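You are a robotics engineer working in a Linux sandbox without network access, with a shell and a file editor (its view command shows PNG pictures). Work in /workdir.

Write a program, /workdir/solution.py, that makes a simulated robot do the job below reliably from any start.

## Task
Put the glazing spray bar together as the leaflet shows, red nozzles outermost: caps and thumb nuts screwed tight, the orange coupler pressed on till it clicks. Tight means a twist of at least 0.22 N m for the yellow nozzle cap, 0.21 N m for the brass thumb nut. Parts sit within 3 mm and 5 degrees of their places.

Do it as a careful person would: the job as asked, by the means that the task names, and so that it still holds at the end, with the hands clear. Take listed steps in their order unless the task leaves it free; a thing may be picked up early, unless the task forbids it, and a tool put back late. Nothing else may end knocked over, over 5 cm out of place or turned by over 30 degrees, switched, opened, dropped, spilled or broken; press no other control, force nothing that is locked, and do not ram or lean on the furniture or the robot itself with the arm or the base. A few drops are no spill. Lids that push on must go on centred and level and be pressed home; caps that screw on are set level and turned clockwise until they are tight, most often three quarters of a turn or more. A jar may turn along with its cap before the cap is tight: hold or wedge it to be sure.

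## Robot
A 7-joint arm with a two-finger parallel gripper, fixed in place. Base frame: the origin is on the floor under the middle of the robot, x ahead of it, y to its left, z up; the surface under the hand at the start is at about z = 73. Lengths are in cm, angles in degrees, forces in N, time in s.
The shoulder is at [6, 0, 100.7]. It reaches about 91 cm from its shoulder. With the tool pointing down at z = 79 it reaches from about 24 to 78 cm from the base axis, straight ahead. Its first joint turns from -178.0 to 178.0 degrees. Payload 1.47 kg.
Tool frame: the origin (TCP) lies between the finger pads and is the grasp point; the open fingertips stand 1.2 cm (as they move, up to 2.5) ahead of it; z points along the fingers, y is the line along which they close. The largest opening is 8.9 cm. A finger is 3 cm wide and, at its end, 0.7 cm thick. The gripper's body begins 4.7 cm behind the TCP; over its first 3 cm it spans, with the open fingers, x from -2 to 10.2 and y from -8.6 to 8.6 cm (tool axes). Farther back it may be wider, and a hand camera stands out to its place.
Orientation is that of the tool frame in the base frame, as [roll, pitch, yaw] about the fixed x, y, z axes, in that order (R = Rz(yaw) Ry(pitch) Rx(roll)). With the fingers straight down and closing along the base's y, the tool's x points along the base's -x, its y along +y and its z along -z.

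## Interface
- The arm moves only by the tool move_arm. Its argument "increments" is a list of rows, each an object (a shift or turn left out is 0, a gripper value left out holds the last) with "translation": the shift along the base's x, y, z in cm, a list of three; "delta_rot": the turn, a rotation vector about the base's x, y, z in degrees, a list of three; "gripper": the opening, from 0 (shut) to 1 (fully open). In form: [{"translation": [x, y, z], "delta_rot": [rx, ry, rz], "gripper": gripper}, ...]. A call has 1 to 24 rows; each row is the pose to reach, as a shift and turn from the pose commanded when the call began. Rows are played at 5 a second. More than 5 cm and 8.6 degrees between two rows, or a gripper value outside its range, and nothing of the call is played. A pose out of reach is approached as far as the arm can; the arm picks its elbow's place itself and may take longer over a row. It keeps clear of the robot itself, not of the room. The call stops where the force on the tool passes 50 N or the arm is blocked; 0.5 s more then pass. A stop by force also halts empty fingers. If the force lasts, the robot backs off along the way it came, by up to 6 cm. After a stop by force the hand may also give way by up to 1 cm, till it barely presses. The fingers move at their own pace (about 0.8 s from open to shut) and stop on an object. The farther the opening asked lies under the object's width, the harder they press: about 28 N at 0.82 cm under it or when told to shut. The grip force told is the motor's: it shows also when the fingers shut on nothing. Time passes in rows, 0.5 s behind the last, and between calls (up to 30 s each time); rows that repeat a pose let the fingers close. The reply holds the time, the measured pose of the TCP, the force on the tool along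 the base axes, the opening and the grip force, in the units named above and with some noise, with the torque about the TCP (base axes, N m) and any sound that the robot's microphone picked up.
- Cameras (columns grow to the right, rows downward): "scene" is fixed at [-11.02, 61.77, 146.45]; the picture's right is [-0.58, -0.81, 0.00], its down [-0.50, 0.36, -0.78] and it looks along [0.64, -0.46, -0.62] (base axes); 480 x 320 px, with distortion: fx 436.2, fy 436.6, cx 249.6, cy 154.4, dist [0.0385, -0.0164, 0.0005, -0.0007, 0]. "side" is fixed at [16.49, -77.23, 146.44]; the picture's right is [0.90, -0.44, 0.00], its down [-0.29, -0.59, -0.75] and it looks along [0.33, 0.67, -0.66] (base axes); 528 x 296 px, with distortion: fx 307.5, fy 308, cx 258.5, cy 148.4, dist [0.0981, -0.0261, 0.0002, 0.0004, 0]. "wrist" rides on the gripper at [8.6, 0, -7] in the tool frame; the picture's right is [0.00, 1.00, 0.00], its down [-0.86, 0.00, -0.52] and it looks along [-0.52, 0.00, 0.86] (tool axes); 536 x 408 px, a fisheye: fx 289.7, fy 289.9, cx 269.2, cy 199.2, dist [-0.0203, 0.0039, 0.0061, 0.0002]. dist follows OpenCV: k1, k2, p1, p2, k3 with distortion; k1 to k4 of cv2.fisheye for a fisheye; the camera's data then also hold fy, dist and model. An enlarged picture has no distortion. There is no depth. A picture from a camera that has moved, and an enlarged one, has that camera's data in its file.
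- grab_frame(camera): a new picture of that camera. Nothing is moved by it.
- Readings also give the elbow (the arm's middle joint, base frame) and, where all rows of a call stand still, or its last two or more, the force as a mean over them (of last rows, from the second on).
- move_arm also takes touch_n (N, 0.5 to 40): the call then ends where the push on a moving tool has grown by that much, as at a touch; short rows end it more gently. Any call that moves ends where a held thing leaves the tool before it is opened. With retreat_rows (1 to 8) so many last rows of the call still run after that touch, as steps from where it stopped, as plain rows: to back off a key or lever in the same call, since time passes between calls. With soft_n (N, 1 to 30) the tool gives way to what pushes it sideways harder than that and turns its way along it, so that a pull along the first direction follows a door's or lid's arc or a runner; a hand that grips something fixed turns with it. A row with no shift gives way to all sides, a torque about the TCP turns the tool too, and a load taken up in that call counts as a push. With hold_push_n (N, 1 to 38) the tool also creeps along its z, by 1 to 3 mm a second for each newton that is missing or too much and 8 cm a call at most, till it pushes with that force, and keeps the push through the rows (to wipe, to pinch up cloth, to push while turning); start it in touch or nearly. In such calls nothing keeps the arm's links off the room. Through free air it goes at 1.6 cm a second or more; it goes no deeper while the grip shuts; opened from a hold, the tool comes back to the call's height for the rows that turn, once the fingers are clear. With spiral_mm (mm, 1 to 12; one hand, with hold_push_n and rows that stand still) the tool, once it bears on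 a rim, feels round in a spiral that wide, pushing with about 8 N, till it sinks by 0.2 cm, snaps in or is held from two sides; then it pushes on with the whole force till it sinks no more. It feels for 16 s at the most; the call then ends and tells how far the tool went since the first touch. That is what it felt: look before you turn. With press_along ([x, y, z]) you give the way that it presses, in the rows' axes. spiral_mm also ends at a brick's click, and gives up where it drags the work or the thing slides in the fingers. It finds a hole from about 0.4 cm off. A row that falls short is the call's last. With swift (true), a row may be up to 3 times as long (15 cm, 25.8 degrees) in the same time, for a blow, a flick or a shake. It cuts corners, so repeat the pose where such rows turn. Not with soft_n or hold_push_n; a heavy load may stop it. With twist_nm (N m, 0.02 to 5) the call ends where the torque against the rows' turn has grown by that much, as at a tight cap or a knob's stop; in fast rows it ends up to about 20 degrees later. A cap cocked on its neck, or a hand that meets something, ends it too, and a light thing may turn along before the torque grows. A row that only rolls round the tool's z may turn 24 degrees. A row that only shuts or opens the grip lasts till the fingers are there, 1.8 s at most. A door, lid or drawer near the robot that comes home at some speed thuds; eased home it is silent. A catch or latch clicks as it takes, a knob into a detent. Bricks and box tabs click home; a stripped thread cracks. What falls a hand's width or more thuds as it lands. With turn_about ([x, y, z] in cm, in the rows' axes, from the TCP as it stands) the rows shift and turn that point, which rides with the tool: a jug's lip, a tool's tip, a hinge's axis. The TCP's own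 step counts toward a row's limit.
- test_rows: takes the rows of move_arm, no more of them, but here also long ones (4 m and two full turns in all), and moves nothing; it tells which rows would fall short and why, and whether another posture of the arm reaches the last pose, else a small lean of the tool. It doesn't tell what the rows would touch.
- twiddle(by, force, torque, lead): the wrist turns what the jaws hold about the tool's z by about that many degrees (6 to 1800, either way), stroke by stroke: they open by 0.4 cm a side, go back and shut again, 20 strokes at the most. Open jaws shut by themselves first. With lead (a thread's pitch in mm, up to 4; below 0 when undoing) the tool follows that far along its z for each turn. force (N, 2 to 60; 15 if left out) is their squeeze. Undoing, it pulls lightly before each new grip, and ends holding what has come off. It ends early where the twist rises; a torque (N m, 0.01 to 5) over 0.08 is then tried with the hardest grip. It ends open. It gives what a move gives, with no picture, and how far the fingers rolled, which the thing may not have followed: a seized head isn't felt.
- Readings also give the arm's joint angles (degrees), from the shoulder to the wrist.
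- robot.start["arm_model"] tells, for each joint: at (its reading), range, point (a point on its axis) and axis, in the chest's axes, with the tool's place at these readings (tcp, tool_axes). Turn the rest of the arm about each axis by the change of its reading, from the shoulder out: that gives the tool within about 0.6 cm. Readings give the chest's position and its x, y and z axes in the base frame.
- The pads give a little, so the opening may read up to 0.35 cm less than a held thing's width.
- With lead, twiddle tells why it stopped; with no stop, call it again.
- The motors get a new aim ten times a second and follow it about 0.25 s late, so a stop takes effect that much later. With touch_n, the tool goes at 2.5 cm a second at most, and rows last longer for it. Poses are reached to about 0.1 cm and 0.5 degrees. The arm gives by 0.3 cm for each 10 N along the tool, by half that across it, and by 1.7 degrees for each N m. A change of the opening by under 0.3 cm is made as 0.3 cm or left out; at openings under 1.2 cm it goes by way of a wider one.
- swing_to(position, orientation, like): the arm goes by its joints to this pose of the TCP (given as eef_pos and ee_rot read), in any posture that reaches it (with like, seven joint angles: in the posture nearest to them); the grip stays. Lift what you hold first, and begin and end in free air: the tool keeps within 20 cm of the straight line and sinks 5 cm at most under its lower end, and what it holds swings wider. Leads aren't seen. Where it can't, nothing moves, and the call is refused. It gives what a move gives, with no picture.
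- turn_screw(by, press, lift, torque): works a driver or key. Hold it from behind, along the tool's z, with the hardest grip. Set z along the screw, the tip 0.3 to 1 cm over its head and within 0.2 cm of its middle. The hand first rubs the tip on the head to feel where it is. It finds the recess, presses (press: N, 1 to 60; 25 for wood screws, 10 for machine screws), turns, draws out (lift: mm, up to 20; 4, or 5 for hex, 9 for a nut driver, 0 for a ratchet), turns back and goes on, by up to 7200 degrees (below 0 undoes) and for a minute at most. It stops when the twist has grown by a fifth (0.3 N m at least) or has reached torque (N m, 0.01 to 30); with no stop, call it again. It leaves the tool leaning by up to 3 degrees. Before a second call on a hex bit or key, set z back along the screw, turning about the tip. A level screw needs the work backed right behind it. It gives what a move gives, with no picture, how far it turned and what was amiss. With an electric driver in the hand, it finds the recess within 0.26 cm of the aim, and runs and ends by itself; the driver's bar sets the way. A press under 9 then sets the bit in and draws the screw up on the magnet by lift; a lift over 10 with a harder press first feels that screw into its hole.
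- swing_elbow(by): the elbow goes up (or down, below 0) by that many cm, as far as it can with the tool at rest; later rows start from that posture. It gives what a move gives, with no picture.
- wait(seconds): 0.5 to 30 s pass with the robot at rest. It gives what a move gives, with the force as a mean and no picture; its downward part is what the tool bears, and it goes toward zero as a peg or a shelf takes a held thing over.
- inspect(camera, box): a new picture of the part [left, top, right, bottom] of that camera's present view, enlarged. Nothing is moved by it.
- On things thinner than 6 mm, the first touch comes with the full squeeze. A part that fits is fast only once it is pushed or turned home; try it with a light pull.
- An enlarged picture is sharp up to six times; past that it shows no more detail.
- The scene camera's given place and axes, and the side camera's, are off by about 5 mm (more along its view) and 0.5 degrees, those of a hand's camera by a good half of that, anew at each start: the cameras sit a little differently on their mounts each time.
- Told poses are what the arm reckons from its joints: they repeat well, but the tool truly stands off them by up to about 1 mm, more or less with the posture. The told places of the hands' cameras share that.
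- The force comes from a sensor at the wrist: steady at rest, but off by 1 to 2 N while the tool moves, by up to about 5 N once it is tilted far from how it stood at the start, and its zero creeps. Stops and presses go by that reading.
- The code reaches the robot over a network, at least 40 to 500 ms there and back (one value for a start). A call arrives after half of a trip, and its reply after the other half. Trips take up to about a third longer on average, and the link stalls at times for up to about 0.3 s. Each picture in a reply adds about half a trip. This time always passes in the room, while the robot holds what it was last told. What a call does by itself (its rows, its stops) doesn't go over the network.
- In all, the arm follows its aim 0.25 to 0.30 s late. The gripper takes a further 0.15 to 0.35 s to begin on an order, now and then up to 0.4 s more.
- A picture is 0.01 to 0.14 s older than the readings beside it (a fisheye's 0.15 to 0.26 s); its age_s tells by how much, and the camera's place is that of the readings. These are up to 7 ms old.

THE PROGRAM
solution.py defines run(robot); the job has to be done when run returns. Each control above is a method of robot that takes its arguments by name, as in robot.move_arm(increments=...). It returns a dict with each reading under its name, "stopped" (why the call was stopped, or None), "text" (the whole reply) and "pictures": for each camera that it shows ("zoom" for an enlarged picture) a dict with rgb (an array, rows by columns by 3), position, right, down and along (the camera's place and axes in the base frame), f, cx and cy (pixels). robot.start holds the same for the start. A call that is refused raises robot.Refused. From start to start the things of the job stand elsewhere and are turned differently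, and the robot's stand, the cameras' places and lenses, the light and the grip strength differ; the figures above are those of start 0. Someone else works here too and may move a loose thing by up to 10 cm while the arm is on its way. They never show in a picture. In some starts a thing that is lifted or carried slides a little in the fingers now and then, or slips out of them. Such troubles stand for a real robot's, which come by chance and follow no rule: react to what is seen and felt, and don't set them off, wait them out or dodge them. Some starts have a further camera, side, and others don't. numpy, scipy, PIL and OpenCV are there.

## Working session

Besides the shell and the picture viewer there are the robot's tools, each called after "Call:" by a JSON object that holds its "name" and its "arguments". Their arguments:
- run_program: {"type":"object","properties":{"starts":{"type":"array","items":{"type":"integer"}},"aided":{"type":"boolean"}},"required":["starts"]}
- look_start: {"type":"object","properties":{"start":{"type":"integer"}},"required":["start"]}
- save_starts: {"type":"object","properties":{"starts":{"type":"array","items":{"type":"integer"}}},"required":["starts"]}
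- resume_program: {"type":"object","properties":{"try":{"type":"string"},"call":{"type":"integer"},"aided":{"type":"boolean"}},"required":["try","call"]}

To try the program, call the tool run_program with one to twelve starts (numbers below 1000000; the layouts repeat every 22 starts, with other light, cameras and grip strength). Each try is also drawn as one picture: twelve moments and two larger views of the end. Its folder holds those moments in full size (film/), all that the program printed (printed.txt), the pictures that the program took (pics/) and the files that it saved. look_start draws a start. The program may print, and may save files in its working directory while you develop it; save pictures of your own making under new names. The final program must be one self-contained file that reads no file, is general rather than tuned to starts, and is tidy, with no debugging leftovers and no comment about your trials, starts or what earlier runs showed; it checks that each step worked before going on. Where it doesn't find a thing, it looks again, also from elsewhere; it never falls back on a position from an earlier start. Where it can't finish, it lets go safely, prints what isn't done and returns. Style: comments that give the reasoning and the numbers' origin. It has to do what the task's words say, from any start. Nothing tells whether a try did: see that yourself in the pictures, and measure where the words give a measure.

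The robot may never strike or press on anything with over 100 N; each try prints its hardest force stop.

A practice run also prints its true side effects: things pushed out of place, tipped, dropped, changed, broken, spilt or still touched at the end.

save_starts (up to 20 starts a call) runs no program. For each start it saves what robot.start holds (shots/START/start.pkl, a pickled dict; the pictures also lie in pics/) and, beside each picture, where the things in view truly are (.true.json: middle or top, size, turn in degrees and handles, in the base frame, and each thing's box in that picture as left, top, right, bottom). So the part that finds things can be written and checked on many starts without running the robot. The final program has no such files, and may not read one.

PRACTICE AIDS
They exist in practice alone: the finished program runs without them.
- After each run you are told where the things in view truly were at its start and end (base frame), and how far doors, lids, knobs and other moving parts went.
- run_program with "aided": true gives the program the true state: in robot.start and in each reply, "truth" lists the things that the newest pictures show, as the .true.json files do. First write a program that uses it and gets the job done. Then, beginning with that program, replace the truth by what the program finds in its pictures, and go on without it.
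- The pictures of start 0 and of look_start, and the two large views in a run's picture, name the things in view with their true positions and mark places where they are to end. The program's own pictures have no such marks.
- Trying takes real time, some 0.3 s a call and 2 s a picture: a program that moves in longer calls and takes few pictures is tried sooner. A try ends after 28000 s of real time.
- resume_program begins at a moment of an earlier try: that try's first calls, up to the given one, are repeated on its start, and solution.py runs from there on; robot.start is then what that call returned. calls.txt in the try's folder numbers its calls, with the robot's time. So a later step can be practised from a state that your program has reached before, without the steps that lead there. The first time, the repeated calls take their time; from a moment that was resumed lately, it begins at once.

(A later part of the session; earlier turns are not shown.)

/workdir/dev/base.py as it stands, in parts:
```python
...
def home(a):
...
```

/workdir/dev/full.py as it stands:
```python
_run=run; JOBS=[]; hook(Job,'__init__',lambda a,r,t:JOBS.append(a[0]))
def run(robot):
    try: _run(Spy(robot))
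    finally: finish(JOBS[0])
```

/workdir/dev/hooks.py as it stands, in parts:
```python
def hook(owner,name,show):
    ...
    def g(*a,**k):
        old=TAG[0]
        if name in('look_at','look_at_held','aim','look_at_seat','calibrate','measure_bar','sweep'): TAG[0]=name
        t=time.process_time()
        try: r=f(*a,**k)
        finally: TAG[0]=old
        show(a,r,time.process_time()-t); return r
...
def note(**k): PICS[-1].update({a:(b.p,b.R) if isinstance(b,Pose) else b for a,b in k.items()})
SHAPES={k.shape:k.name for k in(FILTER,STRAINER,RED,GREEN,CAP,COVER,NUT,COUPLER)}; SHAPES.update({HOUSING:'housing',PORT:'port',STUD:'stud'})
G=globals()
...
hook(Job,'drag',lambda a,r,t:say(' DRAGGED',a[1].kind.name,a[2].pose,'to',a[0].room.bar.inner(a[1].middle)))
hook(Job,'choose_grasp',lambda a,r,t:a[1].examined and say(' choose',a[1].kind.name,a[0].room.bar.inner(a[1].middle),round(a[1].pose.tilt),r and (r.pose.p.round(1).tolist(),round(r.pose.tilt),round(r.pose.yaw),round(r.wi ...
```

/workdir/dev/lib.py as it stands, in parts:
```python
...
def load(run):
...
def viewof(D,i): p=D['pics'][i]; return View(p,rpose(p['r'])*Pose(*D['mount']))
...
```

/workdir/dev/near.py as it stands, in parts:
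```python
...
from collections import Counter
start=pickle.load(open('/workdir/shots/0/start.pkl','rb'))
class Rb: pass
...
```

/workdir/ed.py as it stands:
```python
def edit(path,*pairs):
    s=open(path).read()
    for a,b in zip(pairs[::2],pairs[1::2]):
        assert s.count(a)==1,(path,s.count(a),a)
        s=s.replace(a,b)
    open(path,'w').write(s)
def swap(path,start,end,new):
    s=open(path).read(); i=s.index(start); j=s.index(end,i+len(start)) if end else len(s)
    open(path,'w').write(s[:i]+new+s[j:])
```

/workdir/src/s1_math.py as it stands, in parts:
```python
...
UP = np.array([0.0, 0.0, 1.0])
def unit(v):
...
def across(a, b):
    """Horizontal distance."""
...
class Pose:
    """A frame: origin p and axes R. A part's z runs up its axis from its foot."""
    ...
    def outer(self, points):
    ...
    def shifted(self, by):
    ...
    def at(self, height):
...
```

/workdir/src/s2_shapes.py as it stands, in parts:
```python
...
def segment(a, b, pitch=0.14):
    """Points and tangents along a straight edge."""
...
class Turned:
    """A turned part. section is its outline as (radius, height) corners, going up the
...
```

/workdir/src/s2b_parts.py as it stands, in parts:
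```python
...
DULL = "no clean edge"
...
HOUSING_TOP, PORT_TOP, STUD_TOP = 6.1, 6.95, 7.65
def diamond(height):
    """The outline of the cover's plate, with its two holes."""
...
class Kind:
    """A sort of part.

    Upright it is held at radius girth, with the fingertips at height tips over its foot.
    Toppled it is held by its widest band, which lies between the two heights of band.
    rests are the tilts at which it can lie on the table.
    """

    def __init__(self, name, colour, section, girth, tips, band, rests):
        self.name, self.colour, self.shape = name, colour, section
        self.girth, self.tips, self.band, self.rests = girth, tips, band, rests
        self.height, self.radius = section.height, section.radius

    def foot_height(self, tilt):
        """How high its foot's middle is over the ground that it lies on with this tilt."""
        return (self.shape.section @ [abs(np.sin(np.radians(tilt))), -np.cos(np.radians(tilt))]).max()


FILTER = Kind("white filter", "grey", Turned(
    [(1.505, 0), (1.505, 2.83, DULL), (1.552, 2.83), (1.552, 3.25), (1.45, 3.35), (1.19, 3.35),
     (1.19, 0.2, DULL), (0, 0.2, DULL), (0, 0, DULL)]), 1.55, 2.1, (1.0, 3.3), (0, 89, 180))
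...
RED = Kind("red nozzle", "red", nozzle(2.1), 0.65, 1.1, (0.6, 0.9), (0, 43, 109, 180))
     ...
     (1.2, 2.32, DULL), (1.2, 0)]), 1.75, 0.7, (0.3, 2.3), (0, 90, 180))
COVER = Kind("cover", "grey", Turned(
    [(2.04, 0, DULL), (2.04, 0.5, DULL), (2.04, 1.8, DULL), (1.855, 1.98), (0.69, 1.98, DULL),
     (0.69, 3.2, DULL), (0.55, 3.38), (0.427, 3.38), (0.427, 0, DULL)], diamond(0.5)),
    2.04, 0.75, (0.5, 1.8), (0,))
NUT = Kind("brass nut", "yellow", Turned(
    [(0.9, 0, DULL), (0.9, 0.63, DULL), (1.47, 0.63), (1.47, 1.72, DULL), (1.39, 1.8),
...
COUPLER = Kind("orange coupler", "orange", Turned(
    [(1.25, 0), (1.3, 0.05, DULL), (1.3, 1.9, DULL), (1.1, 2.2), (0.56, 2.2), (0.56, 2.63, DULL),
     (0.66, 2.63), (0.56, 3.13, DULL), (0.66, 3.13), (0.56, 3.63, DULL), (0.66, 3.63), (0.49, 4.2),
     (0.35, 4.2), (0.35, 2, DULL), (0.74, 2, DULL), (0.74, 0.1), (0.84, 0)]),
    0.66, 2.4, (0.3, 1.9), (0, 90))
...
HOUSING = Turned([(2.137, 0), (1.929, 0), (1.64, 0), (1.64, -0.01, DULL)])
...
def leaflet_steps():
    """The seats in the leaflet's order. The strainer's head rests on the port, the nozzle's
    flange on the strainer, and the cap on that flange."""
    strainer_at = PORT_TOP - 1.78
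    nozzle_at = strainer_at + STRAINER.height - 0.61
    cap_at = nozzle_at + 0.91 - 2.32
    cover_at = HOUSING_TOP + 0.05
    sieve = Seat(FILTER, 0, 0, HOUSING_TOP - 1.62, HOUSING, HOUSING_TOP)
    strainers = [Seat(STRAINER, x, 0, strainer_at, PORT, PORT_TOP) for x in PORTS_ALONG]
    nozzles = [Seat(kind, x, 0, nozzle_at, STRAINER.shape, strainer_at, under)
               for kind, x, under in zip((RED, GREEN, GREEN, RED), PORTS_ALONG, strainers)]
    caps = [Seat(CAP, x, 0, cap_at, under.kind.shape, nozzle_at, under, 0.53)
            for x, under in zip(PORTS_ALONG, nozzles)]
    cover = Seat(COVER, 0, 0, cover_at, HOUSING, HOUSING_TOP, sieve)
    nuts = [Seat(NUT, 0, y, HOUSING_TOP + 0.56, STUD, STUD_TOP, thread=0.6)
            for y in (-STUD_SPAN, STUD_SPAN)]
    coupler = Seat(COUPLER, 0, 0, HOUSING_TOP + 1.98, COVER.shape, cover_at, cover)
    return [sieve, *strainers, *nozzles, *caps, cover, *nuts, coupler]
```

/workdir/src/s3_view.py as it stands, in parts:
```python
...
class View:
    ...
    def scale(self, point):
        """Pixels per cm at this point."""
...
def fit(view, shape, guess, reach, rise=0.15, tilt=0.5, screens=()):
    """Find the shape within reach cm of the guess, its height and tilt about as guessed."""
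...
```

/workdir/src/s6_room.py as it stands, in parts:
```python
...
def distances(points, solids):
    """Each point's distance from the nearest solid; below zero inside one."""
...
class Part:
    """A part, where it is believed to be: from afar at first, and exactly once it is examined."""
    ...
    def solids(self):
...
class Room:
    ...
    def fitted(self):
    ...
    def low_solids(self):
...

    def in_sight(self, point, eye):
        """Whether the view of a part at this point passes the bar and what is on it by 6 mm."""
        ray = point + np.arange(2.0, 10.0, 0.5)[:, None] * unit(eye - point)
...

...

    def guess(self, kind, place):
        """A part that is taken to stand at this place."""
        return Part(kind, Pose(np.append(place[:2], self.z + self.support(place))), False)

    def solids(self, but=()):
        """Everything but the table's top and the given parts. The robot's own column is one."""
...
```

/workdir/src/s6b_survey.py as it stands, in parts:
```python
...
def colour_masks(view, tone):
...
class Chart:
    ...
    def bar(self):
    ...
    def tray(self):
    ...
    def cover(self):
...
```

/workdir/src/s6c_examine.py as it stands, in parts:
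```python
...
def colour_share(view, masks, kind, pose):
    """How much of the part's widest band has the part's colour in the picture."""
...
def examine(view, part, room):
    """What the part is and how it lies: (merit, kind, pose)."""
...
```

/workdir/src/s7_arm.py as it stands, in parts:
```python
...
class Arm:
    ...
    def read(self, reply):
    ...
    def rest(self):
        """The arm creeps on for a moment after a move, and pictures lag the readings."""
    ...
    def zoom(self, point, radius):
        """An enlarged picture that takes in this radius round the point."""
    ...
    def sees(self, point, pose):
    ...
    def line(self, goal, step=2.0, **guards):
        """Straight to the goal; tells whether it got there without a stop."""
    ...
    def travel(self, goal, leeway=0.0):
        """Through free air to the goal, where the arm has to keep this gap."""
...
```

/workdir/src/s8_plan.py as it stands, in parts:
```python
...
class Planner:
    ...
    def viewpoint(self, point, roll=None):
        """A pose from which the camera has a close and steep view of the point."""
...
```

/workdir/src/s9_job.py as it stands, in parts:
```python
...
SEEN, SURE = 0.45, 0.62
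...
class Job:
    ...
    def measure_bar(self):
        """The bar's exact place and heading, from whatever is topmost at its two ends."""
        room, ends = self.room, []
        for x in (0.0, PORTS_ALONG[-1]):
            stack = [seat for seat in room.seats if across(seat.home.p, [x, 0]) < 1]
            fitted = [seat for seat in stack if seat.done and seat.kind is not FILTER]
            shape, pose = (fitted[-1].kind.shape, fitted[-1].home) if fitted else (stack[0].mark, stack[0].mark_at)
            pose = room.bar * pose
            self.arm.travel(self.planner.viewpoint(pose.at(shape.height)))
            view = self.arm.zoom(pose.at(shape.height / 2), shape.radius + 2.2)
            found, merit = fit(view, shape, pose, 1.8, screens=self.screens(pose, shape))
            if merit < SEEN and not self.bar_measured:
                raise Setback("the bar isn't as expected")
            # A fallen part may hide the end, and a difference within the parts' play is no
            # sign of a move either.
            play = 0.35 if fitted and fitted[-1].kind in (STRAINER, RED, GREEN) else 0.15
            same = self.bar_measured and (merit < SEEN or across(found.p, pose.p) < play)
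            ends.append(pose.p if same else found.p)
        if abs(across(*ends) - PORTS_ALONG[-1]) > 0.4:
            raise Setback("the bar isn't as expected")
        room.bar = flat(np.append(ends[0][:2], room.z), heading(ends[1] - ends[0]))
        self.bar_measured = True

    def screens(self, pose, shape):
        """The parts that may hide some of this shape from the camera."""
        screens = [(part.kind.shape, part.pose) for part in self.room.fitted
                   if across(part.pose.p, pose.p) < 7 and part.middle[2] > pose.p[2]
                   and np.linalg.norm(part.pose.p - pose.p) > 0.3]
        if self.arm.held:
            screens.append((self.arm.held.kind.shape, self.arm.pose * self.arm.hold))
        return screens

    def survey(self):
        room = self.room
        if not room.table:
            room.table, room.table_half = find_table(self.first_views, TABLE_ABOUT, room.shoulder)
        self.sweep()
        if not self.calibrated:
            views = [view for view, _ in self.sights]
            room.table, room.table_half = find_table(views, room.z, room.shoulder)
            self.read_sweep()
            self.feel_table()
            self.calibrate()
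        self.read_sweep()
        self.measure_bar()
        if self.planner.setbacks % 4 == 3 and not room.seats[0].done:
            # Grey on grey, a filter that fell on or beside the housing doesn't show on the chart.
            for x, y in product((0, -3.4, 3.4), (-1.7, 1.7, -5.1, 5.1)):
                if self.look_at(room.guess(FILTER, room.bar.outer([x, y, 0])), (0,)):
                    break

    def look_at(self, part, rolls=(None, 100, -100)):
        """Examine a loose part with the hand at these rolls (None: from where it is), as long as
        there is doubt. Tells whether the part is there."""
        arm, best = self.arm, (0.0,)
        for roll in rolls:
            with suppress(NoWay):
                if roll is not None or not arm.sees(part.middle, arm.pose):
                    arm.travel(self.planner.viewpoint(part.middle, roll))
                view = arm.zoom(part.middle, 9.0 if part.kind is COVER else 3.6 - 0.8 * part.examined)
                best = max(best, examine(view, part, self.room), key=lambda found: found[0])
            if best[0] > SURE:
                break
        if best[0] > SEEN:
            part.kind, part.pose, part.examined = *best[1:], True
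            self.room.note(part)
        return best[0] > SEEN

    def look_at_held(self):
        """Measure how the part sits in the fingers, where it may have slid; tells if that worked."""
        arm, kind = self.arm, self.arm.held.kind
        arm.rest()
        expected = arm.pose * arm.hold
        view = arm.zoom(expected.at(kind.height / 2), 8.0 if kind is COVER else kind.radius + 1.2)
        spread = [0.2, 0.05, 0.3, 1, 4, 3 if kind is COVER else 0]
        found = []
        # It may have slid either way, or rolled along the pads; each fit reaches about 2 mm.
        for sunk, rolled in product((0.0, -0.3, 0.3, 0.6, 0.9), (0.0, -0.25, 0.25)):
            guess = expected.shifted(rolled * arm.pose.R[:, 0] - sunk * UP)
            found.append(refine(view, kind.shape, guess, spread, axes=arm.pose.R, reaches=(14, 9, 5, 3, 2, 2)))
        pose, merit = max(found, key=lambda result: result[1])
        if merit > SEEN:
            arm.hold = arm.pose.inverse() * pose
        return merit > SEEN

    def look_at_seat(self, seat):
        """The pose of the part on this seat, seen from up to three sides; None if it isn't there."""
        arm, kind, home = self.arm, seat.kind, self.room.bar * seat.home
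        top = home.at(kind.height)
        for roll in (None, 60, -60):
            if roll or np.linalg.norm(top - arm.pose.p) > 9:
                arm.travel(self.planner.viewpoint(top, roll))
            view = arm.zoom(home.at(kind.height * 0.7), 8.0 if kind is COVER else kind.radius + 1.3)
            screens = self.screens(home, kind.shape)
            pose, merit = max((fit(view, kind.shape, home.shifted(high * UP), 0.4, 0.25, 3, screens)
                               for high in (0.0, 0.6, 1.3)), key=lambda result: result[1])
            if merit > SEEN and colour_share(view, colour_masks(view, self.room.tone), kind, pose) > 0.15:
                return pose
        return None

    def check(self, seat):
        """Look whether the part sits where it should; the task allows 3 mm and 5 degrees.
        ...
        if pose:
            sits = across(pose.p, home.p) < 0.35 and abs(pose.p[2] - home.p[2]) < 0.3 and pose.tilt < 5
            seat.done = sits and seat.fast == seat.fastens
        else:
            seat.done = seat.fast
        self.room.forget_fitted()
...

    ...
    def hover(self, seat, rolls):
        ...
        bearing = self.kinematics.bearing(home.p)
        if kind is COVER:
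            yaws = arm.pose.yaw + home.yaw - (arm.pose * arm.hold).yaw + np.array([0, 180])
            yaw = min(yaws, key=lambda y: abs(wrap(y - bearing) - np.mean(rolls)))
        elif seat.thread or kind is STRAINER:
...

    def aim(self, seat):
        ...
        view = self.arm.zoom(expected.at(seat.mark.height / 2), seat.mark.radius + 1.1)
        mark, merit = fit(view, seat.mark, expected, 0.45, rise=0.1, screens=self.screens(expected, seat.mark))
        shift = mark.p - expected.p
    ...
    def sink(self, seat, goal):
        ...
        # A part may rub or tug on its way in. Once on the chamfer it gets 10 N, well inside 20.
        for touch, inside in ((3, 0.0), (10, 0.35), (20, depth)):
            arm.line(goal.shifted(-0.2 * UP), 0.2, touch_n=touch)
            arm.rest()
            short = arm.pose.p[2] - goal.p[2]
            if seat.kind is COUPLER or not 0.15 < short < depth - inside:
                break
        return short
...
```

View /workdir/tmp/m.png

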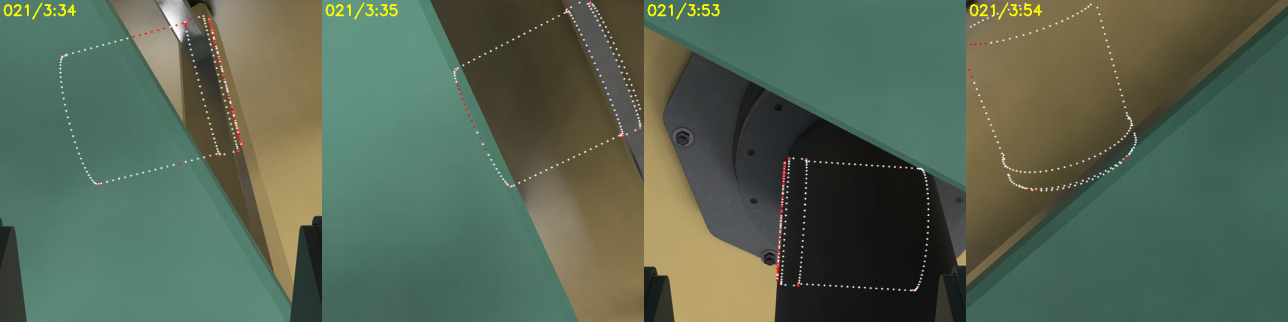

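```bash
cd /workdir && python3 - <<'EOF'
from ed import *
J='src/s9_job.py'
edit('src/s2b_parts.py','''COVER = Kind("cover", "grey", Turned(
    [(2.04, 0, DULL), (2.04, 0.5, DULL), (2.04, 1.8, DULL), (1.855, 1.98), (0.69, 1.98, DULL),
     (0.69, 3.2, DULL), (0.55, 3.38), (0.427, 3.38), (0.427, 0, DULL)], diamond(0.5)),
    2.04, 0.75, (0.5, 1.8), (0,))
''','''BOSS = [(2.04, 0, DULL), (2.04, 0.5, DULL), (2.04, 1.8, DULL), (1.855, 1.98), (0.69, 1.98, DULL),
        (0.69, 3.2, DULL), (0.55, 3.38), (0.427, 3.38), (0.427, 0, DULL)]
COVER = Kind("cover", "grey", Turned(BOSS, diamond(0.5)), 2.04, 0.75, (0.5, 1.8), (0,))
# The bar's flange has the outline of the cover's plate; there, only the boss tells of the cover.
COVER.mark = Turned(BOSS)
''','''        self.height, self.radius = section.height, section.radius
''','''        self.mark, self.height, self.radius = section, section.height, section.radius
''','''    rests are the tilts at which it can lie on the table.
''','''    rests are the tilts at which it can lie on the table. On its seat it is known by mark.
''','HOUSING_TOP + 1.98, COVER.shape, cover_at','HOUSING_TOP + 1.98, COVER.mark, cover_at')
edit(J,'''            view = arm.zoom(home.at(kind.height * 0.7), 8.0 if kind is COVER else kind.radius + 1.3)
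''','''            view = arm.zoom(home.at(kind.height * 0.7), kind.radius + 1.3)
''','fit(view, kind.shape, home.shifted(high * UP)','fit(view, kind.mark, home.shifted(high * UP)',
'shape, pose = (fitted[-1].kind.shape,','shape, pose = (fitted[-1].kind.mark,')
edit('src/s6c_examine.py','''    if kind is COVER:
        band = segment([0, -5, 0.5], [0, 5, 0.5])[0]
''','''    if kind is COVER:
        band = segment([0, -3, 0.5], [0, 3, 0.5])[0] if len(view.rgb) and False else segment([0, -5, 0.5], [0, 5, 0.5])[0]
''') if 0 else None
swap(J,'''        arm, best = self.arm, (0.0,)''','    def look_at_held(','''        arm, looks = self.arm, []
        for roll in rolls:
            with suppress(NoWay):
                if roll is not None or not arm.sees(part.middle, arm.pose):
                    arm.travel(self.planner.viewpoint(part.middle, roll))
                view = arm.zoom(part.middle, 9.0 if part.kind is COVER else 3.6 - 0.8 * part.examined)
                looks.append(examine(view, part, self.room))
                merit, kind, pose = max(looks, key=lambda look: look[0])
                # A doubtful fit counts once another look agrees with it.
                agreeing = sum(other > SEEN and np.linalg.norm(where.p - pose.p) < 0.5 for other, _, where in looks)
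                if merit > SURE or agreeing > 1:
                    part.kind, part.pose, part.examined = kind, pose, True
                    self.room.note(part)
                    return True
        return False

''')
edit(J,'room.bar.outer([x, y, 0]))','room.bar.outer([x, y, HOUSING_TOP]))','''        for touch, inside in ((3, 0.0), (10, 0.35), (20, depth)):
            arm.line(goal.shifted(-0.2 * UP), 0.2, touch_n=touch)
            arm.rest()
            short = arm.pose.p[2] - goal.p[2]
            if seat.kind is COUPLER or not 0.15 < short < depth - inside:
''','''        # The filter rubs all the way, so it is pushed on till it bears.
        beyond, near = (0.5, -0.4) if seat.kind is FILTER else (0.2, 0.15)
        for touch, inside in ((3, 0.0), (10, 0.35), (20, depth)):
            arm.line(goal.shifted(-beyond * UP), 0.2, touch_n=touch)
            arm.rest()
            short = arm.pose.p[2] - goal.p[2]
            if seat.kind is COUPLER or not near < short < depth - inside:
''')
swap('src/s6_room.py','    def in_sight(','    def guess(','''    def in_sight(self, point, eye):
        """Whether the view of a part at this point passes the bar and what is on it by 6 mm."""
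        ray = point + np.arange(2.0, 10.0, 0.5)[:, None] * unit(eye - point)
        others = [solid for part in self.fitted if across(part.middle, point) > 1 for solid in part.solids()]
        return distances(ray, self.low_solids() + others).min() > 0.6

    def support(self, place, under=9.0):
        """How high over the table the tray or the bar is at this place, if under this height."""
        tops = [solid[2] + solid[14] - self.z for solid in self.low_solids()
                if distances(np.array([[place[0], place[1], solid[2]]]), [solid]) < 0]
        return max((round(top, 2) for top in tops if top < under), default=0.0)

''')
edit('src/s6_room.py','''        """A part that is taken to stand at this place."""
        return Part(kind, Pose(np.append(place[:2], self.z + self.support(place))), False)''','''        """A part that is taken to stand on whatever is under this place."""
        ground = self.support(place, place[2] - self.z + 1.5)
        return Part(kind, Pose(np.append(place[:2], self.z + ground)), False)''')
edit('dev/hooks.py',"SHAPES.update({HOUSING:'housing',","SHAPES.update({COVER.mark:'cover',HOUSING:'housing',","in('look_at','look_at_held','aim',","in('look_at','look_at_held','aim',")
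open('dev/hooks.py','a').write('''_print=print
def print(*a,**k):
    if 'file' in k or not str(a[0]).startswith('Setback'): _print(*a,**k)
''')
edit('dev/hooks.py',"r and (r.pose.p.round(1).tolist(),round(r.pose.tilt),round(r.pose.yaw),round(r.width,1),round(r.opening,1),r.lean_after,round(r.merit,2))","r and f'tilt {r.pose.tilt:.0f} yaw {r.pose.yaw:.0f} w {r.width:.1f} o {r.opening:.1f} after {r.lean_after if r.lean_after is None else round(r.lean_after)} m {r.merit:.2f}'")
EOF
cat > tmp/a.py <<'EOF'
exec(open('dev/lib.py').read())
for run in('021_start3','018_start2','018_start7','018_start10','018_start4','018_start9','018_start11'):
    D=load(run); B=Pose(*D['bar']); home=B*leaflet_steps()[13].home; n=0
    for i,p in enumerate(D['pics']):
        if p.get('shape')=='cover' and 'kind0' not in p and 'guess' in p and n<7:
            v=viewof(D,i); R=[fit(v,COVER.mark,home.shifted(h*UP),0.4,0.25,3) for h in(0,0.6,1.3)]; po,m=max(R,key=lambda r:r[1])
            a=fit(v,COVER.mark,home,0.45,rise=0.1); b=fit(v,COVER.shape,home,0.45,rise=0.1)
            n+=1; print(run,i,round(268/v.scale(home.p),1),round(m,2),(po.p-home.p).round(2),round(po.tilt,1),'colour',round(colour_share(v,colour_masks(v,D['tone']),COVER,po),2),'aim',round(a[1],2),(a[0].p-b[0].p).round(2))
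EOF
python3 tmp/a.py
```

```text
021_start3 434 11.6 0.48 [ 0.51 -0.25 -0.31] 4.2 colour 1.0 aim 0.42 [ 0.38 -0.26  0.17]
021_start3 444 5.0 0.28 [-0.3   0.13  0.21] 1.4 colour 0.97 aim 0.24 [-0.12  0.06  0.37]
021_start3 458 5.0 0.29 [ 0.26  0.01 -0.03] 0.5 colour 1.0 aim 0.22 [0.28 0.   0.04]
021_start3 504 5.0 0.27 [-0.23  0.38 -0.12] 0.9 colour 0.92 aim 0.26 [-0.16  0.34  0.2 ]
021_start3 528 5.0 0.25 [ 0.18 -0.42 -0.12] 1.2 colour 0.99 aim 0.25 [ 0.19 -0.32  0.14]
021_start3 552 5.0 0.31 [-0.32 -0.03 -0.26] 0.8 colour 0.87 aim 0.29 [-0.07  0.01 -0.08]
021_start3 561 3.5 0.24 [ 0.11 -0.27 -0.12] 1.4 colour 0.69 aim 0.21 [-0.08 -0.22 -0.14]
018_start2 110 11.2 0.86 [-0.06 -0.04 -0.19] 0.1 colour 1.0 aim 0.86 [-0.02 -0.08 -0.1 ]
018_start2 127 3.6 0.5 [-0.02 -0.03 -0.03] 0.7 colour 0.68 aim 0.49 [0.01 0.02 0.11]
018_start7 93 11.4 0.87 [-0.08  0.07 -0.12] 0.3 colour 1.0 aim 0.87 [-0.02  0.07 -0.08]
018_start7 108 3.6 0.69 [-0.1  -0.04 -0.1 ] 0.5 colour 0.76 aim 0.69 [ 0.   -0.01 -0.01]
018_start10 93 11.3 0.8 [ 0.08 -0.01 -0.05] 0.2 colour 1.0 aim 0.8 [ 0.06  0.03 -0.08]
018_start10 108 3.5 0.66 [ 0.07 -0.02 -0.02] 0.7 colour 0.7 aim 0.66 [ 0.01  0.01 -0.03]
018_start4 95 11.0 0.83 [-0.09  0.01 -0.18] 0.8 colour 1.0 aim 0.83 [-0.05  0.01 -0.12]
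018_start4 110 3.5 0.52 [-0.08  0.08 -0.24] 0.7 colour 0.65 aim 0.51 [-0.    0.03 -0.05]
018_start9 108 11.6 0.82 [ 0.05  0.02 -0.17] 0.4 colour 1.0 aim 0.81 [-0.04  0.05 -0.08]
018_start9 118 5.0 0.7 [ 0.04 -0.01 -0.12] 0.8 colour 1.0 aim 0.7 [ 0.    0.   -0.03]
018_start9 136 3.5 0.68 [ 0.03 -0.02 -0.14] 0.8 colour 0.66 aim 0.67 [ 0.01 -0.01 -0.03]
018_start11 95 11.3 0.83 [-0.   -0.09 -0.19] 0.8 colour 1.0 aim 0.82 [-0.02 -0.06 -0.1 ]
018_start11 112 3.6 0.69 [ 0.07 -0.09 -0.13] 0.6 colour 0.68 aim 0.69 [-0.   -0.01 -0.03]
```

```bash
cd /workdir && python3 - <<'EOF'
from ed import *
J='src/s9_job.py'
edit(J,'''            sits = across(pose.p, home.p) < 0.35 and abs(pose.p[2] - home.p[2]) < 0.3 and pose.tilt < 5
''','''            # It can't be lower than its seat, and the camera's range is good to 2 mm only.
            sits = across(pose.p, home.p) < 0.35 and -0.45 < pose.p[2] - home.p[2] < 0.3 and pose.tilt < 5
''')
s=open(J).read().replace('self.screens(pose, shape)','self.screens(pose)').replace('self.screens(home, kind.shape)','self.screens(home)').replace('self.screens(expected, seat.mark)','self.screens(expected)').replace('def screens(self, pose, shape):','def screens(self, pose):').replace('may hide some of this shape from the camera','may hide from the camera some of what has this pose')
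open(J,'w').write(s)
EOF
cat > tmp/a.py <<'EOF'
exec(open('dev/lib.py').read())
D=load('021_start0'); start=pickle.load(open('shots/0/start.pkl','rb'))
class Rb: pass
rb=Rb(); rb.start=start; job=Job(rb); room=job.room; arm=job.arm
room.table=Pose(*D['table']); room.table_half=D['half']; room.bar=Pose(*D['bar']); room.tray=Pose(*D['tray']); room.leaflet=Pose(*D['leaflet'])
bad=0
for n in range(18):
    for i,s in enumerate(room.seats): s.done=i<n
    for s in room.seats[:n+1]:
        for pt in ((room.bar*s.home).at(s.kind.height),(room.bar*s.mark_at).at(s.mark.height)):
            if any(o.done and across(o.home.p,s.home.p)<1 and j>room.seats.index(s) for j,o in enumerate(room.seats)): continue
            for roll in(None,60,-60):
                try: v=job.planner.viewpoint(pt,roll); assert np.linalg.norm(v.p-pt)<9,np.linalg.norm(v.p-pt)
                except Exception as e: print(n,s.kind.name,roll,repr(e))
print([room.support(room.bar.outer(p)) for p in([0,0,0],[0,5,0],[11,0,0],[15,0,0],[29,4,0],[10,5,0])],room.support(room.tray.p),room.guess(RED,room.bar.outer([0,4,1.4])).pose.p)
EOF
python3 tmp/a.py; python3 build.py dev/spy.py dev/hooks.py dev/drop.py dev/full.py && python3 -c "import solution"; rm -f log.txt
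```

```text
[np.float64(6.1), np.float64(6.1), np.float64(4.5), np.float64(6.95), np.float64(1.24), 0.0] 2.4 [ 53.68820897 -14.70227394  74.2105    ]
2132 lines
```

```bash
cd /workdir && ls && wc -l src/*.py solution.py && cat dev/drop.py
```

```text
__pycache__
build.py
dev
ed.py
lg.sh
mont.py
nut.py
pics
runs
shots
sm.py
solution.py
src
src_bak5
start0
tmp
    13 src/s0_head.py
   105 src/s1_math.py
    63 src/s2_shapes.py
   117 src/s2b_parts.py
   182 src/s3_view.py
    57 src/s5_kin.py
   193 src/s6_room.py
   185 src/s6b_survey.py
    64 src/s6c_examine.py
   170 src/s7_arm.py
   263 src/s8_plan.py
   616 src/s9_job.py
  2132 solution.py
  4160 total
# recovery test: opens the fingers once per chosen seat on the way to it
RNG=[None]; DROPPED=set(); _hover=Job.hover
def hover_(job,seat,rolls):
    arm=job.arm; i=job.room.seats.index(seat)
    if RNG[0] is None: RNG[0]=np.random.default_rng(int(abs(job.room.bar.p[0])*1000)+7)
    rng=RNG[0]
    if i not in DROPPED and (i in(0,13,14,16) or rng.random()<0.45):
        DROPPED.add(i); a=arm.pose; b=(job.room.bar*seat.home).p; t=rng.uniform(0.45,1.02)
        p=a.p+(b-a.p)*t+np.append(rng.normal(0,1,2),0); p[2]=job.room.z+rng.uniform(12,17)
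        with suppress(NoWay): arm.travel(Pose(p,hand_axes(job.kinematics.bearing(p)+rng.uniform(-90,90),rng.uniform(-12,12))))
        say('TESTDROP',seat.kind.name,job.room.bar.inner(arm.pose.p)); arm.held=None; arm.grip(arm.opening+2); arm.rest()
        raise Setback('test drop')
    DROPPED.add(i); _hover(job,seat,rolls)
Job.hover=hover_
_work=Job.work
def work_(job):
    for _ in range(3):
        _work(job)
        seat=next((s for s in job.room.seats if not s.done),None)
        if not seat: break
        say('GAVE UP',seat.kind.name); print('GAVE UP',seat.kind.name)
        if seat.kind in(COVER,): break
        for s in job.room.seats:
            if s is seat or s.under is seat and seat.kind is not FILTER or s.under and s.under.under is seat and seat.kind is STRAINER: s.done=s.skipped=True
Job.work=work_
Room.fitted=property(lambda self:[Part(s.kind,self.bar*s.home) for s in self.seats if s.done and self.bar and not hasattr(s,'skipped')])
```

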